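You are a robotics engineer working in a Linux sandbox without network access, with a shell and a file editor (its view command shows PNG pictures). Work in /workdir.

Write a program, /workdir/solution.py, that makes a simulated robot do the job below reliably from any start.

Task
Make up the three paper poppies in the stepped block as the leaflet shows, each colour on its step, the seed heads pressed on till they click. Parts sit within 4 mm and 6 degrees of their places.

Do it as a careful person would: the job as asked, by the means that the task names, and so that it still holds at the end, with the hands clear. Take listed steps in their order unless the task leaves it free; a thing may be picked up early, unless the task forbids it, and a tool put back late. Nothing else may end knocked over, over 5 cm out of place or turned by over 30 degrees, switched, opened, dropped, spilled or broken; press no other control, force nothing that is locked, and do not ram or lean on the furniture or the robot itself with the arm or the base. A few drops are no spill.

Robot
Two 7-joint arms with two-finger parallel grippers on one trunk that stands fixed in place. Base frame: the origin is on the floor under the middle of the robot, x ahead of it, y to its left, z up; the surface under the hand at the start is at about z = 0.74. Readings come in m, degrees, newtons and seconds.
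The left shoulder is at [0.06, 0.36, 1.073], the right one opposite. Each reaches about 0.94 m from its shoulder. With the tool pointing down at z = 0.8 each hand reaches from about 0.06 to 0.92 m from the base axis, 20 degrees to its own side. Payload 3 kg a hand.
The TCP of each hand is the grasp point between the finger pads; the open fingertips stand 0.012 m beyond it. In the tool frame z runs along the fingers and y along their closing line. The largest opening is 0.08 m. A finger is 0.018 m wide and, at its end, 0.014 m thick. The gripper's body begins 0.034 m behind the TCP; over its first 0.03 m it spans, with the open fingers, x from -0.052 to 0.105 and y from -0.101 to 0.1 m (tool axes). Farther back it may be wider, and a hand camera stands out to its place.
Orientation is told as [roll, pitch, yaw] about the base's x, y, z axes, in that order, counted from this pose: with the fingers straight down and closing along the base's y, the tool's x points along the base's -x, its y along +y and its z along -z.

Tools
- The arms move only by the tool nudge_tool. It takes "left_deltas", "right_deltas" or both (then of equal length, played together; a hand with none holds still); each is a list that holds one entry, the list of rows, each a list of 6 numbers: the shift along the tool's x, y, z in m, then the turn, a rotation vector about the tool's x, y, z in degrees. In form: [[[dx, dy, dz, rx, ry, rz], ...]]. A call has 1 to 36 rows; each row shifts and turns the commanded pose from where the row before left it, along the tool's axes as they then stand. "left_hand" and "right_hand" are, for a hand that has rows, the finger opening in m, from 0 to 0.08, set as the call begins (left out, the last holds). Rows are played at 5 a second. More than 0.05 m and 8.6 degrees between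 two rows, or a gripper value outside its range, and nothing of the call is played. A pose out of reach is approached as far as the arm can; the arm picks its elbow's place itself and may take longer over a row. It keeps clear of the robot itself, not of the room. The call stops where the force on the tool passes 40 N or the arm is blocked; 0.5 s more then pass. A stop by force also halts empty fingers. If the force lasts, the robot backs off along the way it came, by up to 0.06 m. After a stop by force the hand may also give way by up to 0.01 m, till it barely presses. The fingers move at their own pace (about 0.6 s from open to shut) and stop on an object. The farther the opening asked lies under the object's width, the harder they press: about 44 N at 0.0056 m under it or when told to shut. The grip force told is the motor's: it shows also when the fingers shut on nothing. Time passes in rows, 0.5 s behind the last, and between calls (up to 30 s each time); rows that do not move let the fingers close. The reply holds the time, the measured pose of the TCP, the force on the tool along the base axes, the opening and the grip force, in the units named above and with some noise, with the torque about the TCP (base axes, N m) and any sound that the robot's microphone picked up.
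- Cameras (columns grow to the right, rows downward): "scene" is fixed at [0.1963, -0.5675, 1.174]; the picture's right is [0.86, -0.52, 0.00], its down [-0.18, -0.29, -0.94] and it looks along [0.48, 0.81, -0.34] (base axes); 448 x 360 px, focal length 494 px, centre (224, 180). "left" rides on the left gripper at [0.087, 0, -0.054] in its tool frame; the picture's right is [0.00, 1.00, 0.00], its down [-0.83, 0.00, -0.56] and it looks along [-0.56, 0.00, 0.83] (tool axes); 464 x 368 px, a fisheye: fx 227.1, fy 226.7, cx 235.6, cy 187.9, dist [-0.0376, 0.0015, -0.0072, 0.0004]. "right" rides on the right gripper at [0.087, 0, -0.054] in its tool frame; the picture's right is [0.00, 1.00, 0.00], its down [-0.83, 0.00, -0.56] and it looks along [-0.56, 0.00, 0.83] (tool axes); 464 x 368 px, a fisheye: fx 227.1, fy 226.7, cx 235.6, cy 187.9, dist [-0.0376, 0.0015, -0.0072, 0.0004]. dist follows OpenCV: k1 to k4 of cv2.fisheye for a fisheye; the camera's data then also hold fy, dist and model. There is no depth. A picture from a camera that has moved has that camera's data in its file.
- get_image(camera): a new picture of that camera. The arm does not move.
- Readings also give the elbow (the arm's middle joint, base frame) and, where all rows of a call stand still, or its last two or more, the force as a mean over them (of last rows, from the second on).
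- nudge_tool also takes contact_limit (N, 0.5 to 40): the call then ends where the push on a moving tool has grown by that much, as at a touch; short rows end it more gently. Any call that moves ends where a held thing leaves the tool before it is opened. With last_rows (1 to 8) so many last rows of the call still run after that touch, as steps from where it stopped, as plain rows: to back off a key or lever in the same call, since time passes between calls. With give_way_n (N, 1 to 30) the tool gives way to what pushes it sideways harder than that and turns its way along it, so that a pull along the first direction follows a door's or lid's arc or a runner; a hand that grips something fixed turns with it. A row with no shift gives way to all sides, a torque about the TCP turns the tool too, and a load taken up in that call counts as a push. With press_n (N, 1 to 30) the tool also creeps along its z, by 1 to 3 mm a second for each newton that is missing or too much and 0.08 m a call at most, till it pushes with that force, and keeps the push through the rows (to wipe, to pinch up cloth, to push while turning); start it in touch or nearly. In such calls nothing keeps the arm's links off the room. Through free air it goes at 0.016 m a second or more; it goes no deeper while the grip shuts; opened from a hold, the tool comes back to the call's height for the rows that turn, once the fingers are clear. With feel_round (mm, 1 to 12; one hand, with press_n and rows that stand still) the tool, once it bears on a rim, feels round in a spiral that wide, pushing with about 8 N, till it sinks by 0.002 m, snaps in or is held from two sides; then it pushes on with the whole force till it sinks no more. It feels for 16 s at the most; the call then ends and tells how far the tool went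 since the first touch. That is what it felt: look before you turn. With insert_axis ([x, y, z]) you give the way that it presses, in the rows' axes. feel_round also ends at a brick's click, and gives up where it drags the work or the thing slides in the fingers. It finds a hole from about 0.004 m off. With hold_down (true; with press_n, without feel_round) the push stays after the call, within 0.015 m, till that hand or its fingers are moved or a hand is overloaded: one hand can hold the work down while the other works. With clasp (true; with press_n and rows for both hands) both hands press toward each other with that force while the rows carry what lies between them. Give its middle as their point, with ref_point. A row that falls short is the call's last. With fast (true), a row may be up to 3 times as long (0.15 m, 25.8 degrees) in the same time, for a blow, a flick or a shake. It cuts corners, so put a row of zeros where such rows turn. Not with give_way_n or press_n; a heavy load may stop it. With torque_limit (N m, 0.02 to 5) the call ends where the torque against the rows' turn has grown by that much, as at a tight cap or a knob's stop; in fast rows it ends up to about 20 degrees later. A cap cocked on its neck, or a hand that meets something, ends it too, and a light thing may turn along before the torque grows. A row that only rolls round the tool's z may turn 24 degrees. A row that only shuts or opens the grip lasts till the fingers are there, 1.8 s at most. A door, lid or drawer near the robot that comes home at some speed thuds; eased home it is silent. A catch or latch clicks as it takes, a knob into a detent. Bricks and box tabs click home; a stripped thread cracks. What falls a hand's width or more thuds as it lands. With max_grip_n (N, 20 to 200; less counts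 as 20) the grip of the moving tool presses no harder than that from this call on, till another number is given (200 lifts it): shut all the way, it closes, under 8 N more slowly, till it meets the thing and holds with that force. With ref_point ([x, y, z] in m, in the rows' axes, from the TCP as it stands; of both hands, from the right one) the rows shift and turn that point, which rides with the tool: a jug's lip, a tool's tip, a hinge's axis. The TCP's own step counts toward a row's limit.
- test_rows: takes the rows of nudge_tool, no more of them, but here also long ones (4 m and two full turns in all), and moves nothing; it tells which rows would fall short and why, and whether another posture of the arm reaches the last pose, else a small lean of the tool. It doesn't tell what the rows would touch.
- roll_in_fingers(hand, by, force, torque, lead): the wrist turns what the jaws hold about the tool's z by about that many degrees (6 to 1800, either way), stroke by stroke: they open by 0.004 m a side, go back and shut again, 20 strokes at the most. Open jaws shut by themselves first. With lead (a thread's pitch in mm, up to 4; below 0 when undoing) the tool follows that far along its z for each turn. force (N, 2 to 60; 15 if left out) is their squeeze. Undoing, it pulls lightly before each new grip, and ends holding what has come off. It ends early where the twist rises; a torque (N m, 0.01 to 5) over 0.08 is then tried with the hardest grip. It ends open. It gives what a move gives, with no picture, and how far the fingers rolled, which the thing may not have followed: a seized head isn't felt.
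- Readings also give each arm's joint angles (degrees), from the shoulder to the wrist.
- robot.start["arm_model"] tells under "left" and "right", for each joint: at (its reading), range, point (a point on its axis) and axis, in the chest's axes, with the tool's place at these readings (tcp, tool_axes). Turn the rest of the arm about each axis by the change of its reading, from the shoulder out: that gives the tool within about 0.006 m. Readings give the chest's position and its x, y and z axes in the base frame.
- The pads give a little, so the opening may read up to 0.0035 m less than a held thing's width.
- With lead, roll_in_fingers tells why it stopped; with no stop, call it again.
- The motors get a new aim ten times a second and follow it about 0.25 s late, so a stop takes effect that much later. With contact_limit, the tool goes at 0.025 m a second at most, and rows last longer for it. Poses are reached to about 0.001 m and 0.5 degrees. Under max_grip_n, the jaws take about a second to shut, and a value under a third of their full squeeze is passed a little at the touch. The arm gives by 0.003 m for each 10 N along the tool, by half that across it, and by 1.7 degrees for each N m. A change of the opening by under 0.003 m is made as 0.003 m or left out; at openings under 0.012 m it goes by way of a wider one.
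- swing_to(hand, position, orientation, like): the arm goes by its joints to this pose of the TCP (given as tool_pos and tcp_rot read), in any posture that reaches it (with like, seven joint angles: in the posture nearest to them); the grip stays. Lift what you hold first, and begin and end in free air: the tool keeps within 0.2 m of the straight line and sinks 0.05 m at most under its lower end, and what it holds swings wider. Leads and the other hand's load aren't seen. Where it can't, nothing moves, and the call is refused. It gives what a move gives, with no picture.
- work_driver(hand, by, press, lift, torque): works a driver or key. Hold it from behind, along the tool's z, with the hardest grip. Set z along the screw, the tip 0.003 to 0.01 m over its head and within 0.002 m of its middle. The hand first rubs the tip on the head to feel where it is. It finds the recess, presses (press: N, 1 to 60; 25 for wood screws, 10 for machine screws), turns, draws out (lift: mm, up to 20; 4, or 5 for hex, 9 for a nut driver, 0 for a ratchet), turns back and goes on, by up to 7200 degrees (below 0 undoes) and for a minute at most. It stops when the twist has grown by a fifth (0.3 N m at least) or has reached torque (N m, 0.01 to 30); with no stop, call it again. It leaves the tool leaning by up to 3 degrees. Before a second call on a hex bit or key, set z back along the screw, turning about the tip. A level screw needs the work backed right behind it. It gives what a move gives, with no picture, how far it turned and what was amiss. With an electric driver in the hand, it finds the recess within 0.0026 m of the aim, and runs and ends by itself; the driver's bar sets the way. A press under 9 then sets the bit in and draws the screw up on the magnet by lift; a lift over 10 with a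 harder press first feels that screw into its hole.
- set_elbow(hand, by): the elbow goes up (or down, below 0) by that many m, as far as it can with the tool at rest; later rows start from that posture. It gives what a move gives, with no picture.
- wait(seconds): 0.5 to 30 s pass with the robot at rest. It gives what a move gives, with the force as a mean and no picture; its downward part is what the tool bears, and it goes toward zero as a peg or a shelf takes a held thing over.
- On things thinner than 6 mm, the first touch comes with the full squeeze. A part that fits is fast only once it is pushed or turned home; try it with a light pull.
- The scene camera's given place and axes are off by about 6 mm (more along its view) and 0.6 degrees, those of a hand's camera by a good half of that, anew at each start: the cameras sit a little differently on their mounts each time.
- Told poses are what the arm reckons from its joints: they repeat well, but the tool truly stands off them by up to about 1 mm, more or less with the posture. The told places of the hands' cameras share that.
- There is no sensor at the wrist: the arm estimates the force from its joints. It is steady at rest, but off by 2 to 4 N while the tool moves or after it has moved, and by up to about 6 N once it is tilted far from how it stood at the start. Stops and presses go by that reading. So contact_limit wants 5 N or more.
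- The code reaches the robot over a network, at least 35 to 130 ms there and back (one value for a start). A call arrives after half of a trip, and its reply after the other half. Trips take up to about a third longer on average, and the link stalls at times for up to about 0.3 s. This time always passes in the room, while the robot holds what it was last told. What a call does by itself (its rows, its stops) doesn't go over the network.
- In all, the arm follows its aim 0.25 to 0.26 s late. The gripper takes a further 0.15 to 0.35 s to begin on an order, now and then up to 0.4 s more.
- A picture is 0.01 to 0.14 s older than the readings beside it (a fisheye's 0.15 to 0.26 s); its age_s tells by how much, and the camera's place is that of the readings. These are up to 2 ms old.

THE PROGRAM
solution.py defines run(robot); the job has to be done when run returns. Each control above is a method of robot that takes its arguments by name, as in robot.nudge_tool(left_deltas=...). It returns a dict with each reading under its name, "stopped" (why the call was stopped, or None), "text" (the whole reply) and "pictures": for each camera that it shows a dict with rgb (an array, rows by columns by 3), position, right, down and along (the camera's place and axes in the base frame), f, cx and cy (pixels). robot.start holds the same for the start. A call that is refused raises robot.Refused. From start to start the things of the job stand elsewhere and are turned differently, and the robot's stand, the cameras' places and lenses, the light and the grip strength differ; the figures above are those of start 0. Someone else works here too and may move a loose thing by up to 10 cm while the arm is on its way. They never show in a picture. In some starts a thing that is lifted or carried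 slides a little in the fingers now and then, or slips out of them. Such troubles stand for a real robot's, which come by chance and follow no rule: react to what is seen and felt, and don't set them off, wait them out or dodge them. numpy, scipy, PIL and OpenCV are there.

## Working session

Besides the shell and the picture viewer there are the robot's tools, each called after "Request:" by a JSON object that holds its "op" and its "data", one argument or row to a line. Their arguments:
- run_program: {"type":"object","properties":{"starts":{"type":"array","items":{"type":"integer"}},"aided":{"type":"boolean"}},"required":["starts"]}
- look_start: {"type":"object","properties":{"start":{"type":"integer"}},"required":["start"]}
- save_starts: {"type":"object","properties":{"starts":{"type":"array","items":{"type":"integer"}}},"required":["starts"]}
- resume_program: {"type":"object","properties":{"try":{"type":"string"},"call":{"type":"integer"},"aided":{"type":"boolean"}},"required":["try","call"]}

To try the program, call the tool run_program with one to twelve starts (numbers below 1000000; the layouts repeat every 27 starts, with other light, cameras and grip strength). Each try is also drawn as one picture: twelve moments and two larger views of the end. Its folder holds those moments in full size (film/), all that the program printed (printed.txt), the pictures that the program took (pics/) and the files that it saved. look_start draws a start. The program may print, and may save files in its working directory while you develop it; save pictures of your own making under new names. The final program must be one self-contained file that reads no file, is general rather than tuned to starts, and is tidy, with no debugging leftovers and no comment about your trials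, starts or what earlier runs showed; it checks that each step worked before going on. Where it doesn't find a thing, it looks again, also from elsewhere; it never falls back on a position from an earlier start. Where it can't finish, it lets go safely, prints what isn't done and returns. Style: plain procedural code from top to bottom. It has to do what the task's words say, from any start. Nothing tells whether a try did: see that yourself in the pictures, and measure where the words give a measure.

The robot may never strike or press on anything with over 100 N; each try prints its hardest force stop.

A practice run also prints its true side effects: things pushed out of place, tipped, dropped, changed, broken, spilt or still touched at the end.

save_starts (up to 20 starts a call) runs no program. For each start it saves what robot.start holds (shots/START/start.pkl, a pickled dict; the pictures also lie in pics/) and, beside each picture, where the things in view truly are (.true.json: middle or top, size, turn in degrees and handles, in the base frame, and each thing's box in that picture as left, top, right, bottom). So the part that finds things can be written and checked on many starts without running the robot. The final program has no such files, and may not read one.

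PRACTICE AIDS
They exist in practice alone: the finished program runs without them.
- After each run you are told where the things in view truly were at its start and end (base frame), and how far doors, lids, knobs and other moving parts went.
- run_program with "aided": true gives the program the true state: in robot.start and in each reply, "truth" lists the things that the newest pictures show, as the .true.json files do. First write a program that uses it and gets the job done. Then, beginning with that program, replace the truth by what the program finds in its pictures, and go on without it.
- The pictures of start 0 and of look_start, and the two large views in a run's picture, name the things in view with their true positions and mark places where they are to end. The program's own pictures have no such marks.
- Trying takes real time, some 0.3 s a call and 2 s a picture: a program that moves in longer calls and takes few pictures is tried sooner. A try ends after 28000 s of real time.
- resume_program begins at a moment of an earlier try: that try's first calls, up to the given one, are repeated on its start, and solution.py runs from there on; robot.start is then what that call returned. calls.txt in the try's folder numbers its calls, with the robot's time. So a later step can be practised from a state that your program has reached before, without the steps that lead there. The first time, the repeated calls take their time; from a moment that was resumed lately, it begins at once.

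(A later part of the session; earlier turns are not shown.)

```bash
cd /workdir; ls; cat mk.sh; wc -l dev/*.py; diff -r dev tmp/dev_065 | head -150
```

```text
dev
mk.sh
pics
runs
shots
solution.py
start0
tmp
#!/bin/sh
cd /workdir
cat dev/p[1-9].py > solution.py
[ "$1" = final ] || cat dev/dbg.py >> solution.py
python3 -m py_compile solution.py && rm -rf __pycache__ && wc -l solution.py
    37 dev/cam.py
    81 dev/dbg.py
    32 dev/e1.py
    11 dev/e10.py
    25 dev/e11.py
    18 dev/e12.py
    33 dev/e13.py
    28 dev/e14.py
    21 dev/e17.py
    23 dev/e18.py
    21 dev/e19.py
    38 dev/e2.py
    19 dev/e20.py
    24 dev/e21.py
    27 dev/e22.py
     8 dev/e23.py
    22 dev/e24.py
    11 dev/e25.py
    21 dev/e26.py
    65 dev/e27.py
    27 dev/e28.py
    33 dev/e29.py
    26 dev/e3.py
    38 dev/e30.py
     6 dev/e31.py
    51 dev/e32.py
     9 dev/e33.py
    68 dev/e4.py
    44 dev/e5.py
     9 dev/e6.py
    12 dev/e7.py
    32 dev/e8.py
     9 dev/e9.py
    57 dev/lib0.py
   124 dev/p1.py
   270 dev/p2.py
   174 dev/p3.py
   277 dev/p4.py
   614 dev/p5.py
  2445 total
Only in dev: e32.py
Only in dev: e33.py
diff -r dev/p2.py tmp/dev_065/p2.py
218c218
<     return carry(pose, UP * {'head': 0.0155, 'collar': 0.011}.get(kind, 0))
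---
>     return carry(pose, [0, 0, 0.0155 if kind == 'head' else 0])
237,241c237
<     if kind == 'collar':
<         lying = [frame([*place, TABLE + 0.0113], turn('xz', [tilt, direction + yaw]))
<                  for tilt in (76, 105) for yaw in range(0, 360, 45)]
<         return [frame([*place, TABLE], turn('z', direction))] + [pose @ frame([0, 0, -0.011]) for pose in lying]
<     yaws = (0, 180) if kind == 'block' else (0, 24, 48)
---
>     yaws = {'block': (0, 180), 'collar': (0,)}.get(kind, (0, 24, 48))
diff -r dev/p4.py tmp/dev_065/p4.py
142,145d141
< def on_side(part):
<     return part['kind'] == 'collar' and part['pose'][2, 2] < 0.5
< 
< 
157,161d152
<     if on_side(part):
<         top = [*carry(pose, UP * 0.0275)[:2], TABLE + 0.0165]
<         for back, pitch, drawback in ((180, -22, 0), (180, -17, 0.5), (0, 22, 2)):
<             yield frame(top, tool_axes(heading(pose[:3, 2]) + back, pitch)), np.inf if for_building else drawback
<         return
diff -r dev/p5.py tmp/dev_065/p5.py
190,193c190
<     """Puts the held part on a free spot.
< 
<     A head that stood on end is tipped, so that it comes to lie, and a collar that lay, so that it comes to stand.
<     """
---
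>     """Puts the held part on a free spot; a head that stood on end is tipped, so that it comes to lie."""
199,202d195
<     if on_side(part):
<         raised = held['rested'] @ frame(rotation=turn('x', -min(angle(held['rested'][:3, 2], UP), 82)))
<         lowest = carry(raised @ np.linalg.inv(held['pose']), BODY)[:, 2].min()
<         part['pose'] = shifted(raised, UP * (TABLE - min(raised[2, 3] - 0.002, lowest - 0.008)))
214,217c207
<     """Moves a part to a free spot.
< 
<     The hand comes in slantwise past a lying collar's leaves, and toward the block where it cannot come straight down.
<     """
---
>     """Moves a part to a free spot. Where no hand can come down on it, one comes in slantwise, toward the block."""
220,222c210
<     if on_side(part):
<         way = UP + part['pose'][:3, 2] * [0.5, 0.5, 0]
<     elif not rated:
---
>     if not rated:
```

```bash
cd /workdir; cat dev/p4.py dev/p5.py
```

```text
# ---------------------------------------------------------------- planning

# Heights of the part's foot over the stem's foot: where it meets its guide, where the fit gets tight,
# where it is let go and where it ends. Play: how far off it may be there. Taps: rounds, and tries in each.
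# Openings: to come over the part, to grip it, the range read while holding it, to let it go on the stem.
PARTS = {
    'stem': dict(meets=0.024, tight=0.024, let_go=0.0005, seat=0, play=0.0011, taps=(4, 4), spins=range(0, 360, 15),
                 grip=0.106, force=40, free=0.022, shut=0, holding=(0.005, 0.0095), loose=0.022),
    'collar': dict(meets=0.137, tight=0.113, let_go=0.090, seat=0.050, play=0.0005, taps=(3, 16), spins=(0, 180),
                   grip=0.014, force=20, free=0.025, shut=0, holding=(0.012, 0.020), loose=0.028),
    'large': dict(meets=0.137, tight=0.137, let_go=0.113, seat=0.112, play=0.002, taps=(2, 3), spins=range(0, 360, 72),
                  grip=0.026, force=20, free=0.026, shut=0.0395, holding=(0.033, 0.0385), loose=0.026),
    'small': dict(meets=0.137, tight=0.137, let_go=0.1212, seat=0.12, play=0.002, taps=(2, 3), spins=range(36, 360, 90),
                  grip=0.025, force=20, free=0.005, shut=0.020, holding=(0.0135, 0.019), loose=0.005),
    'head': dict(meets=0.137, tight=0.137, let_go=0.132, seat=0.128, play=0.0013, taps=(4, 3), spins=range(0, 360, 15),
                 grip=0.0045, force=25, free=0.044, shut=0, holding=(0.014, 0.033), loose=0.022),
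}
CUPS = ('large', 'small')
LEAF_YAWS = (35, -53, 20)
HEAD_TOP = UP * 0.0305
MARGINS = (1, 2, 4, 7)
ENOUGH, AMPLE = -12, 2.5
UNDER_CUPS = 0.115


def facts(kind):
    return PARTS[kind.split()[0]]


def cloud(xs, ys, zs):
    return box(*(np.linspace(a, b, int(abs(b - a) / 9) + 2) for a, b in (xs, ys, zs)))


BODY = np.vstack([cloud((-21, 21), (-102, 102), (-34, -60)), cloud((-30, 30), (-102, 102), (-75, -105)),
                  cloud((-52, -30), (-18, 18), (-40, -77)), cloud((80, 105), (-15, 15), (-45, -75)),
                  cloud((30, 100), (-12, 12), (-80, -90)), cloud((-15, 15), (-100, 90), (-145, -145)),
                  lathe(*((45, -z) for z in range(105, 200, 12)))])


def hand_points(opening):
    half = opening / MM / 2
    finger = np.vstack([cloud((-9, 9), (half, half + 14), (12, -5)),
                        cloud((-10, 10), (half + 15, half + 22), (-11, -11)),
                        cloud((-12, 12), (half + 20, half + 30), (-18, -34))])
    return np.vstack([finger, finger * [1, -1, 1], BODY])


def cells(points):
    index = np.rint((points[..., :2] - GRID[0, 0]) / CELL).astype(np.int32)
    return np.clip(index, 0, np.array(GRID.shape[:2], np.int32) - 1)


def widened(heights, by):
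    return cv2.dilate(heights, cv2.getStructuringElement(cv2.MORPH_ELLIPSE, (2 * by + 1, 2 * by + 1)))


def relief(things):
    """Height of these things over the table, for each cell."""
    heights = np.zeros(GRID.shape[:2], np.float32)
    for thing in things:
        for points, _ in SHAPES[thing['kind']]:
            points = carry(thing['pose'], points)
            hull = cv2.convexHull(cells(points)[:, ::-1].copy())
            heights = np.maximum(heights, cv2.fillConvexPoly(0 * heights, hull, points[:, 2].max() - TABLE))
    return heights


def unknown_things(views, known):
    """Heights up to which something else may stand: no view sees the table through there.

    What stands along the table's far side are leaflets, which lean back.
    """
    layers = np.cumprod([from_above(views, 'table', z) == 0 for z in np.arange(0.04, 0.26, 0.04)], 0).sum(0)
    layers[(widened(relief(known), 7) > 0) | (GRID[..., 0] < 0.36)] = 0
    leaning = np.where(GRID[..., 0] > 0.83, 2.7 * CELL * np.cumsum(layers > 0, 0), np.inf)
    heights = np.where(layers > 0, np.minimum(0.04 * layers, leaning) + 0.02, 0).astype(np.float32)
    return [widened(heights, by) for by in (0, 2, 6, 11)]


def surroundings(things):
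    """The relief of these things, grown by each of the margins."""
    heights = relief(things)
    return [widened(heights + (heights > 0) * np.float32(by * 1.7 * MM), by) for by in MARGINS]


def spots(hand, pose, opening):
    """Heights and cells of points all over the hand and the forearm."""
    points = np.vstack([carry(pose, hand_points(opening)), forearm(hand, pose)[0]])
    return points[:, 2] - TABLE, tuple(cells(points).T)


def crowding(job, hand, pose, opening):
    """0 where the hand is far from all unknown things, more the deeper it comes among them."""
    height, at = spots(hand, pose, opening)
    depths = [np.maximum(level[at] - height, 0) for level in job['unknown']]
    clashes = [min(depth.max() / scale, 1) for depth, scale in zip(depths, (0.02, 0.2))]
    return sum((depth > 0).mean() ** 0.5 for depth in depths) + sum(clashes)


def rate(job, hand, pose, opening, around):
    """How good a pose of the hand is: 4 with room all round, less where it is tight or awkward."""
    slack, twist = forearm(hand, pose)[1], abs(wrist_turn(hand, pose))
    if slack < 0.002 or twist > 150 or carry(pose, BODY)[:, 2].min() < TABLE + 0.005:
        return -np.inf
    height, at = spots(hand, pose, opening)
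    room = sum((height > level[at]).all() for level in around)
    if not room:
        return -np.inf
    failures = sum(apart(pose, other) < 0.03 and np.linalg.norm(pose - other) < 0.9 for other in job['tried'])
    return (room - 4 * crowding(job, hand, pose, opening) - 1.5 * failures - angle(pose[:3, 2], -UP) / 40
            - (twist / 150) ** 4 - 0.004 / slack)


def seat_of(job, kind, step, height='seat', spin=0):
    """A part's pose on the stem of a step."""
    yaw = spin + (LEAF_YAWS[step] if kind == 'collar' else 0)
    return job['block'] @ frame(HOLES[step] + UP * (facts(kind)[height] - PARTS['stem']['meets']), turn('z', yaw))


def flower(job, step, kinds):
    return [{'kind': kind, 'pose': seat_of(job, kind, step)} for kind in kinds]


def recipe(step):
    return ['stem', 'collar', 'large ' + COLOURS[step], 'small ' + COLOURS[step], 'head']


def things_there(job, but_part=None, but_step=None, layers=0):
    """What stands on the table now, or at worst once each flower has so many of its parts."""
    things = [{'kind': 'block', 'pose': job['block']}, *job['fixtures']]
    things += [part for part in job['loose'] if part is not but_part and not (layers and part['kind'] == 'stem')]
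    for step in range(3):
        if step != but_step:
            things += flower(job, step, recipe(step)[:max(layers, len(job['built'][step]))])
    return things


def on_end(part):
    return part['kind'] == 'head' and abs(part['pose'][2, 2]) > 0.9


def on_side(part):
    return part['kind'] == 'collar' and part['pose'][2, 2] < 0.5


def grasps(part, for_building):
    """(tool pose, drawback) for the ways to grip a part; only some of them hold it as building needs.

    To shift a part out of a tight or far spot, the hand may also take a collar by its top, over the leaves,
    stand back a little from a cup or a head, and lean sideways at a head or grip it askew.
    """
    kind, pose = part['kind'], part['pose']
    point, pitches = carry(pose, UP * facts(kind)['grip']), (0, 12, -12, 22, -22, 26, 30, -30, 34, 38, 45)
    yaws, shifts = np.arange(0, 360, 15), [(0, 0)]
    if kind == 'collar':
        yaws = heading(pose[:3, 0]) + np.array([0, 180, 15, 195, -15, 165])
    if on_side(part):
        top = [*carry(pose, UP * 0.0275)[:2], TABLE + 0.0165]
        for back, pitch, drawback in ((180, -22, 0), (180, -17, 0.5), (0, 22, 2)):
            yield frame(top, tool_axes(heading(pose[:3, 2]) + back, pitch)), np.inf if for_building else drawback
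        return
    if kind == 'collar' and not for_building:
        for yaw, pitch in product((30, 45, 70, 90, 110, 135, 150), (0, 22, 30, 38, 45)):
            top = point + UP * (0.0145 if pitch else 0.013)
            yield from ((frame(top, tool_axes(heading(pose[:3, 0]) + yaw + back, pitch)), 2) for back in (0, 180))
    if on_end(part):
        point, pitches = middle(kind, pose), (22, 26, 30, 34, 38, 45)
    elif kind == 'head' and for_building:
        yaws, pitches = [heading(pose[:3, 2])], (0,)
    elif kind == 'head':
        point, pitches = middle(kind, pose), (17, -17, -26, *pitches)
        yaws, shifts = yaws + heading(pose[:3, 2]), [(0, 0), (8, 0), (-8, 0), (0, 0.006)]
    elif for_building and kind != 'stem':
        pitches = (0,)
    elif kind.startswith(CUPS):
        shifts = [(0, 0), (0, 0.006)]
    tips = finger_pieces(facts(kind)['free'])[::3]
    for pitch, (lean, back), yaw in product(pitches, shifts, yaws):
        grasp = frame(point, tool_axes(yaw, pitch) @ turn('x', lean)) @ frame([-np.sign(pitch) * back, 0, -0.005])
        sunk = max(TABLE + 0.003 - carry(grasp, tips)[..., 2].min(), 0)
        askew = np.sin(2 * np.radians(angle(grasp[:3, 1], pose[:3, 2]))) ** 2
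        last_resort = kind.startswith(CUPS) and pitch > 30
        drawback = abs(lean) / 8 + back / 0.006 + 1.5 * askew + 7 * last_resort
        yield shifted(grasp, UP * sunk), np.inf if on_end(part) and for_building else drawback


def picker(job, kind):
    """The builder takes parts up itself, but a head is handed to it, so that it holds the head by the top."""
    return OTHER[job['builder']] if kind == 'head' else job['builder']


def rated_grasps(job, part, around, for_building):
    """(rating, hand, tool pose) for the grasps that can be made, the best first."""
    hands = [picker(job, part['kind'])] if for_building else SIDE
    rated = [(rate(job, hand, pose, facts(part['kind'])['free'], around) - drawback, hand, pose)
             for hand in hands for pose, drawback in grasps(part, for_building)]
    return sorted((grasp for grasp in rated if grasp[0] > ENOUGH), key=lambda grasp: -grasp[0])


def sheltered_grasps(job, part, way):
    """Rated grasps for which the hand, coming in along this way, reaches under the flowers' cups."""
    things, opening = things_there(job, part), facts(part['kind'])['free']
    around = surroundings(things)
    below = surroundings(thing for thing in things if thing['pose'][2, 3] < TABLE + UNDER_CUPS)
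    rated = []
    for rating, hand, pose in rated_grasps(job, part, below, False):
        height, at = spots(hand, pose, opening)
        if ((height > around[1][at]) | (height < UNDER_CUPS)).all():
            rated.append((min(rating, rate(job, hand, shifted(pose, way * 0.04), opening, around)), hand, pose))
    return sorted((grasp for grasp in rated if grasp[0] > ENOUGH), key=lambda grasp: -grasp[0])


def best_rating(job, part, around, for_building):
    return max([-np.inf] + [grasp[0] for grasp in rated_grasps(job, part, around, for_building)])


def best_spin(job, kind, step, held, around):
    """(rating, spin) for the best way round to put on a part that sits at `held` in the builder's hand."""
    return max((rate(job, job['builder'], seat_of(job, kind, step, 'let_go', spin) @ np.linalg.inv(held),
                     facts(kind)['loose'], around), spin) for spin in facts(kind)['spins'])


def building_grasps(job, part, step):
    """The grasps of a part, rated by how well it can be taken up and put on."""
    rated = rated_grasps(job, part, surroundings(things_there(job, part)), True)[:16]
    if part['kind'] == 'head':
        return rated
    around = surroundings(things_there(job, part, step))
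    rated = [(rating - 4 + best_spin(job, part['kind'], step, np.linalg.inv(pose) @ part['pose'], around)[0],
              hand, pose) for rating, hand, pose in rated]
    return sorted((grasp for grasp in rated if grasp[0] > -np.inf), key=lambda grasp: -grasp[0])


def should_move(job, part, its_turn):
    """Whether a part is better moved to a free spot now than taken up where it lies at its turn."""
    now, soon, later = (surroundings(things_there(job, part, layers=0 if its_turn else n)) for n in (0, 1, 5))
    staying = best_rating(job, part, later, True)
    if part['kind'] == 'stem' or staying >= AMPLE:
        return False
    moving = best_rating(job, part, now, False)
    return moving > staying + 0.7 and (moving >= AMPLE or all(moving >= best_rating(job, part, then, False)
                                                              for then in (soon, later)))


def free_spot(job, hand, part, held):
    """A tool pose that sets a held part down elsewhere, where it is easily taken up for building.

    The wrist stays well away from tall things, since the edge of a thin board hardly shows.
    """
    kind, resting = part['kind'], part['pose']
    now, later = (surroundings(things_there(job, part, layers=n)) for n in (0, 5))
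    taken = (later[0] > 0) | (now[0] > 0) | (job['unknown'][0] > 0) | ~job['bare']
    near_tall = widened(job['unknown'][-1], 30) > 0.15
    space = cv2.distanceTransform((~taken).astype(np.uint8), cv2.DIST_L2, 5) * CELL
    far = np.maximum(*(np.linalg.norm(GRID - shoulder(h)[:2], axis=-1) for h in (hand, picker(job, kind))))
    way = np.linalg.norm(GRID - resting[:2, 3], axis=-1)
    usable = (far < 0.75) & (GRID[..., 0] > 0.36) & (space > 0.05) & (way > 0.05)
    worth = np.where(usable, np.minimum(space, 0.09) - 0.03 * way, -1)
    options = []
    for cell in np.argsort(-worth[::8, ::8], axis=None)[:25]:
        place = GRID[::8, ::8].reshape(-1, 2)[cell]
        for yaw in range(0, 360, 45):
            centre = middle(kind, resting)
            pose = frame([*place, centre[2]], turn('z', yaw)) @ frame(-centre) @ resting
            spot = pose @ np.linalg.inv(held)
            wrist = tuple(cells(carry(spot, [0, 0, -0.2])))
            rating = rate(job, hand, spot, facts(kind)['free'], now) - 2 * near_tall[wrist]
            if rating > ENOUGH:
                options.append((min(rating, best_rating(job, {'kind': kind, 'pose': pose}, later, True)), spot))
        if any(rating > 3.3 for rating, _ in options):
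            break
    for _, spot in sorted(options, key=lambda option: -option[0])[:40]:
        if in_reach(job, hand, spot):
            return spot
    raise Trouble(f'there is no free spot for the {kind}')


# ---------------------------------------------------------------- the survey

SURVEY = {'left': [(0.42, 0.3, 0), (0.42, 0.55, 0), (0.74, 0.55, 0), (0.79, 0.42, 180), (0.78, 0.14, 180),
                   (0.7, 0.2, 0), (0.42, 0.08, 0)],
          'right': [(0.42, -0.15, 0), (0.6, 0.0, 0), (0.78, -0.12, 180), (0.74, -0.15, 0)]}
FOUND = 0.38


def in_hand(job):
    """The held part as a thing in the room, in a list that is empty if nothing is held."""
    held = job['held']
    return [{'kind': held['kind'], 'pose': tool(job, held['hand']) @ held['pose']}] if held else []


def look_round(job, shift, sideways):
    """Views from both hands all over the table; a hand that holds a part stays that much higher."""
    views = []
    for hand, places in SURVEY.items():
        park(job, OTHER[hand])
        held = job['held'] if job['held'] and job['held']['hand'] == hand else None
        lift = facts(held['kind'])['grip'] if held else 0
< truncated lines 299-564 >
...(f'the {kind} does not sit in the hand as it should')
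    held['pose'] = pose


def hand_over(job):
    """The other hand holds the head by its black end; the builder takes it by the top.

    A head that has swung between the pads would be taken over askew, so it is set down and taken up afresh.
    """
    held, taker = job['held'], job['builder']
    giver = OTHER[taker]
    park(job, taker)
    travel(job, giver, frame((0.45, 0, 1.0), tool_axes(-90 * SIDE[giver], -45)))
    check_hold(job)
    expected = tool(job, giver) @ squared('head', held['pose'])
    axes = tool_axes(-90 * SIDE[taker], -45)
    grasp = frame(carry(expected, HEAD_TOP), tipped(axes[:, 2], -expected[:3, 2]) @ axes)
    views = []
    for aside in (-0.02, 0.02):
        move(job, taker, grasp @ frame([0, aside, -0.045]), opening=0.034)
        views.append(look(job, taker))
    head, match = fit(PALE_END, expected, views, 2, 0.5, about=grasp, reach=24)
    if match < 0.15 or abs((head - expected)[:3, 3] @ views[0]['pose'][:3, 1]) > 0.0035:
        held['for_building'] = False
        raise Trouble('the head does not sit in the hand as it should')
    grasp = frame(carry(head, HEAD_TOP), grasp[:3, :3])
    settle(job, taker, grasp @ frame([0, 0, -0.018]))
    if feel_to(job, taker, grasp) > 0.003 or not 0.013 < set_fingers(job, taker, 0, 200) < 0.02:
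        set_fingers(job, taker, 0.034)
        move(job, taker, grasp @ frame([0, 0, -0.08]), step=0.02)
        raise Trouble('the fingers missed the head')
    held.update(hand=taker, pose=np.linalg.inv(tool(job, taker)) @ head)
    set_fingers(job, giver, 0.034)
    move(job, taker, grasp @ frame([0, 0, -0.08]), step=0.02)
    check_hold(job)
    park(job, giver)


def find_mouth(job, step, views):
    """Where the next part has to enter: the step's hole, or the tip of the stem that stands in it."""
    built = job['built'][step]
    if not built:
        block, match = fit_resting('block', job['block'], views)
        if match > FOUND:
            job['block'] = block
            hole = frame(carry(block, HOLES[step]))
            pose, match = fit([(lathe((4.7, 0)), 'hole')], hole, views, np.array([1, 1, 0.3]), 0, reach=4)
        point = np.zeros(3)
    elif len(built) < 3:
        shape = PLANTED + [(carry(frame(UP * 0.05), SHAPES['collar'][0][0]), 'green')] * (len(built) - 1)
        pose, match = fit(shape, seat_of(job, 'stem', step), views, np.array([1.5, 1.5, 0.4]), np.array([1, 1, 0]))
        point = UP * PARTS['collar']['meets']
    else:
        guesses = [seat_of(job, built[2], step, spin=spin) for spin in (0, 24, 48)]
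        pose, match = best_fit(SHAPES[built[2]][:-1], guesses, views, np.array([3, 3, 0.4]), np.array([1, 1, 20]),
                               about=frame(seat_of(job, 'head', step, 'meets')[:3, 3]))
        point = UP * (PARTS['large']['meets'] - PARTS['large']['seat'])
    if match < 0.4:
        job['surveyed'] = False
        raise Trouble(f'the {COLOURS[step]} flower is not where it was')
    return carry(pose, point)


def clicked(job):
    return any('snap' in sound or 'click' in sound for sound in job['heard'])


def press_home(job, hand, top):
    """Presses a head on with the shut fingertips, in small steps till it clicks, and eases off."""
    touch = frame(top + UP * 0.012, tool(job, hand)[:3, :3])
    set_fingers(job, hand, 0)
    move(job, hand, shifted(touch, UP * 0.02))
    settle(job, hand, shifted(touch, UP * 0.006))
    resting = job['reply'][hand + '_contact_force'][2]

    def push(by):
        pose = tool(job, hand)
        goal = shifted(pose, [*(top[:2] - pose[:2, 3]) / 2, -by])
        play(job, hand, rows_through(hand, [pose, goal], 0.0015) + STILL * 2)
        job['aim'][hand] = tool(job, hand)
        return job['reply'][hand + '_contact_force'][2] - resting

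    for _ in range(20):
        force = push(0.002)
        if clicked(job) or force > 34 or tool(job, hand)[2, 3] < touch[2, 3] - 0.008:
            break
    for _ in range(8):
        if force > 2:
            force = push(-0.004)
    move(job, hand, shifted(touch, UP * 0.035), step=0.01, opening=0.03)
    return clicked(job)


def off_turn(job, kind, step, pose):
    """Degrees by which a part has to be turned on its stem to sit as the leaflet shows; stems and heads are round."""
    if kind in ('stem', 'head'):
        return 0
    seats = [seat_of(job, kind, step, spin=spin) for spin in facts(kind)['spins']]
    return min((heading(pose[:3, :3].T @ seat[:3, 0]) for seat in seats), key=abs)


def check_seated(job, kind, step):
    """Looks at a part that should sit on its stem, from two places over it, or else from a third.

    Returns how far it has to be turned, and for a small cup also how far the large one under it has to.
    """
    outer, hand = recipe(step)[2] if kind.startswith('small') else kind, job['builder']
    shape = {'stem': PLANTED, 'head': PALE_END}.get(outer, SHAPES[outer])
    seat, above = seat_of(job, outer, step), job['aim'][hand]
    guesses = [seat_of(job, outer, step, spin=spin) for spin in (0, 24, -24)]
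    views = [look(job, hand)]
    for aside in (-0.025, 0.025):
        move(job, hand, above @ frame([0, aside, 0]))
        views = [views[-1], look(job, hand)]
        pose, match = best_fit(shape, guesses, views, np.array([2, 2, 2]), np.array([2, 2, 15]))
        if match > 0.4 and np.linalg.norm(pose[:3, 3] - seat[:3, 3]) < 0.006 and angle(pose[:3, 2], UP) < 8:
            if kind == outer:
                return off_turn(job, kind, step, pose), 0
            inner, shows = inner_cup(pose, views)
            if shows > 0.025:
                return off_turn(job, kind, step, inner), off_turn(job, outer, step, pose)
    raise Trouble(f'the {kind} does not sit on the {COLOURS[step]} flower')


def set_straight(job, kind, step, release, axis, miss, under):
    """Turns back a part that has spun as it was let go. The hand grips again at that height, a collar by the stem.

    A large cup is dragged round by bearing on it with the small one; not all the way, since the stem follows a little.
    """
    hand, how = job['builder'], facts(kind)
    around = surroundings(things_there(job, but_step=step))
    for _ in range(4):
        drag = 0.7 * under if abs(under) > 4 else 0
        if abs(miss) < 3.2 and not drag:
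            return
        ways = [[spun(release, axis, aside + by) for by in (0, miss)] for aside in (0, -15, 15, -30, 30, -45, 45)]
        ratings = [min(rate(job, hand, pose, how['loose'], around) for pose in way) for way in ways]
        start, end = ways[np.argmax(np.round(ratings))]
        move(job, hand, shifted(start, UP * 0.045))
        if feel_to(job, hand, shifted(start, -UP * 0.0013)) > 0.003:
            raise Trouble(f'something is in the way at the {kind}')
        try:
            set_fingers(job, hand, how['shut'], how['force'])
            dragged = spun(start, axis, drag)
            if drag:
                move(job, hand, shifted(start, -UP * 0.003), step=0.01)
                move(job, hand, shifted(dragged, -UP * 0.003), step=0.01)
            move(job, hand, shifted(dragged, UP * 0.003), shifted(end, UP * 0.003), step=0.01)
            settle(job, hand, end)
        finally:
            set_fingers(job, hand, how['loose'])
        move(job, hand, shifted(end, UP * 0.045), step=0.01)
        miss, under = check_seated(job, kind, step)
    if max(abs(miss), abs(under)) > 5:
        job['undone'].append(f'a part of the {COLOURS[step]} flower is not turned as the leaflet shows')


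def sight(job, step, entry, slide):
    """Measures the held part and finds its mouth, from two places over it."""
    held = job['held']
    hand = held['hand']
    over = shifted(entry, UP * 0.026) @ np.linalg.inv(squared(held['kind'], held['pose']))
    views = []
    for aside in (-0.025, 0.025):
        go = travel if apart(tool(job, hand), over) > 0.03 or tool(job, hand)[2, 3] > CRUISE - 0.01 else move
        go(job, hand, over @ frame([0, aside, 0]))
        views.append(look(job, hand))
    check_hold(job)
    measure_hold(job, views, slide)
    return find_mouth(job, step, [hide_things(view, [{**held, 'pose': view['tool'] @ held['pose']}]) for view in views])


def foot(job):
    return in_hand(job)[0]['pose'][:3, 3]


def steer(job, point):
    """Shifts the held part's foot to a point; that may take a few goes, since the wrist sticks a little."""
    hand = job['held']['hand']
    for _ in range(3):
        if np.linalg.norm((point - foot(job)) * [1, 1, 0.3]) > 0.35 * MM:
            move(job, hand, shifted(job['aim'][hand], point - foot(job)), step=0.01)


def slip_on(job, step, mouth, offsets):
    """Tries to lower the held part from over its mouth to where it is let go; returns whether it got there.

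    At the tight place it is only pushed 4 mm on, which the arm's give turns into a light tap if it is off.
    The tap tells the foot's true height, and the next one is made at the next offset.
    A cup must hang free when it is let go, or it spins what it bears on: so its rise from the table counts too.
    """
    held = job['held']
    hand, how = held['hand'], facts(held['kind'])
    tight, end = (mouth + UP * (how[place] - how['meets']) for place in ('tight', 'let_go'))
    rise = HOLES[step, 2] - PARTS['stem']['meets'] + how['let_go']
    lowest = held['taken_at'][2, 3] + rise if held['kind'].startswith(CUPS) else TABLE

    def lower_to(height):
        drop = min(foot(job)[2] - height, tool(job, hand)[2, 3] - lowest)
        feel_to(job, hand, shifted(job['aim'][hand], -UP * drop))
        return foot(job)[2] - height < 0.004

    if how['tight'] < how['meets'] and not lower_to(tight[2] + 0.003):
        return False
    for offset in offsets:
        steer(job, tight + offset + UP * 0.003)
        over = job['aim'][hand]
        pushed = shifted(over, UP * (tight[2] - 0.004 - foot(job)[2]))
        stopped = play(job, hand, rows_through(hand, [over, pushed], 0.002) + STILL * 2)
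        job['aim'][hand] = tool(job, hand) if stopped else pushed
        if foot(job)[2] < tight[2] - 0.002 and lower_to(end[2]):
            return True
        early = foot(job)[2] - tight[2]
        if stopped or not holds(job) or not -0.005 < early < 0.008:
            break
        held['pose'] = shifted(held['pose'], -early * UP @ tool(job, hand)[:3, :3])
        move(job, hand, shifted(over, UP * early), step=0.01)
    return False


def put_on(job, step):
    held = job['held']
    kind, hand, how = held['kind'], held['hand'], facts(held['kind'])
    rating, spin = best_spin(job, kind, step, held['pose'], surroundings(things_there(job, but_step=step)))
    if rating == -np.inf:
        held['for_building'] = kind in ('stem', 'head')
        raise Trouble(f'the hand cannot bring the {kind} to its place')
    entry, (rounds, taps) = seat_of(job, kind, step, 'meets', spin), how['taps']
    park(job, OTHER[hand])
    job['heard'].clear()
    for k in range(rounds):
        mouth = sight(job, step, entry, 0.3 if k else 1)
        over = frame(mouth + UP * 0.003, entry[:3, :3]) @ np.linalg.inv(held['pose'])
        move(job, hand, shifted(over, UP * 0.015))
        move(job, hand, over, step=0.01)
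        if slip_on(job, step, mouth, how['play'] * SPIRAL[k * taps:][:taps]):
            break
        move(job, hand, shifted(tool(job, hand), UP * (mouth[2] + 0.02 - foot(job)[2])), step=0.01)
    else:
        held['for_building'] = kind in ('stem', 'head')
        raise Trouble(f'the {kind} does not go on')
    check_hold(job)
    if len(job['built'][step]) < 3:
        measure_hold(job, [look(job, hand)])
        if np.linalg.norm((foot(job) - mouth)[:2]) > 0.006:
            raise Trouble(f'the {kind} went past its place')
    miss = off_turn(job, kind, step, in_hand(job)[0]['pose'])
    if abs(miss) > 1.5:
        move(job, hand, spun(job['aim'][hand], foot(job), miss))
    release, axis = tool(job, hand), foot(job)
    set_fingers(job, hand, how['loose'])
    job['held'] = None
    move(job, hand, shifted(release, UP * 0.045), step=0.01)
    misses = check_seated(job, kind, step)
    job['built'][step].append(kind)
    set_straight(job, kind, step, release, axis, *misses)
    if kind == 'head':
        top = mouth + HEAD_TOP + UP * (how['seat'] + 0.0015 - how['meets'])
        if not any(press_home(job, hand, top) for _ in range(2)):
            job['undone'].append(f'the head of the {COLOURS[step]} flower did not click')


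def add_part(job, kind, step, ahead):
    if not job['surveyed']:
        survey(job)
    if job['held'] and not job['held']['for_building']:
        set_down(job)
    for _ in range(3):
        if not job['held'] and ahead:
            make_room(job, kind)
        if not job['held']:
            fetch(job, kind, step)
    if not job['held']:
        raise Trouble(f'no hand can get at the {kind}')
    if job['held']['hand'] != job['builder']:
        hand_over(job)
    put_on(job, step)


def recover(job):
    """Lifts the hands clear after a trouble. With nothing in hand, the table has to be looked over anew."""
    for hand in SIDE:
        head_for(job, hand, [aloft(hand, tool(job, hand))], 0.015)
    if job['held'] and not holds(job):
        job['held'] = None
    if not job['held']:
        job['surveyed'] = False


def build(job, kind, step):
    """Adds a part, with new attempts after troubles; returns whether it is on."""
    for attempt in range(6):
        try:
            add_part(job, kind, step, attempt < 3)
            return True
        except (Trouble, job['robot'].Refused) as trouble:
            print(f'{kind}: {trouble}')
            recover(job)
            if kind in job['built'][step]:
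                job['undone'].append(f'the {kind} of the {COLOURS[step]} flower may not be home')
                return True
    return False


def clear_away(job):
    """Puts back what is still held, and takes the hands out of the way."""
    try:
        if job['held']:
            park(job, OTHER[job['held']['hand']])
            let_go(job, job['held']['taken_at'])
        for hand in SIDE:
            park(job, hand)
    except (Trouble, job['robot'].Refused) as trouble:
        job['undone'].append(f'the hands are not clear: {trouble}')


def run(robot):
    job = {'robot': robot, 'reply': robot.start, 'heard': [], 'mount': {}, 'wood': {}, 'surveyed': False,
           'loose': [], 'fixtures': [], 'unknown': [], 'tried': [], 'held': None, 'moves': Counter(),
           'built': [[], [], []], 'undone': []}
    job['aim'] = {hand: tool(job, hand) for hand in SIDE}
    for layer, step in ((layer, step) for layer in range(5) for step in (2, 1, 0)):
        kind = recipe(step)[layer]
        if not build(job, kind, step):
            job['undone'].append(f'the {kind} of the {COLOURS[step]} flower is not on, nor what comes after it')
            break
    clear_away(job)
    print('Not done: ' + '; '.join(job['undone']) if job['undone'] else 'The three poppies are made up.')
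```

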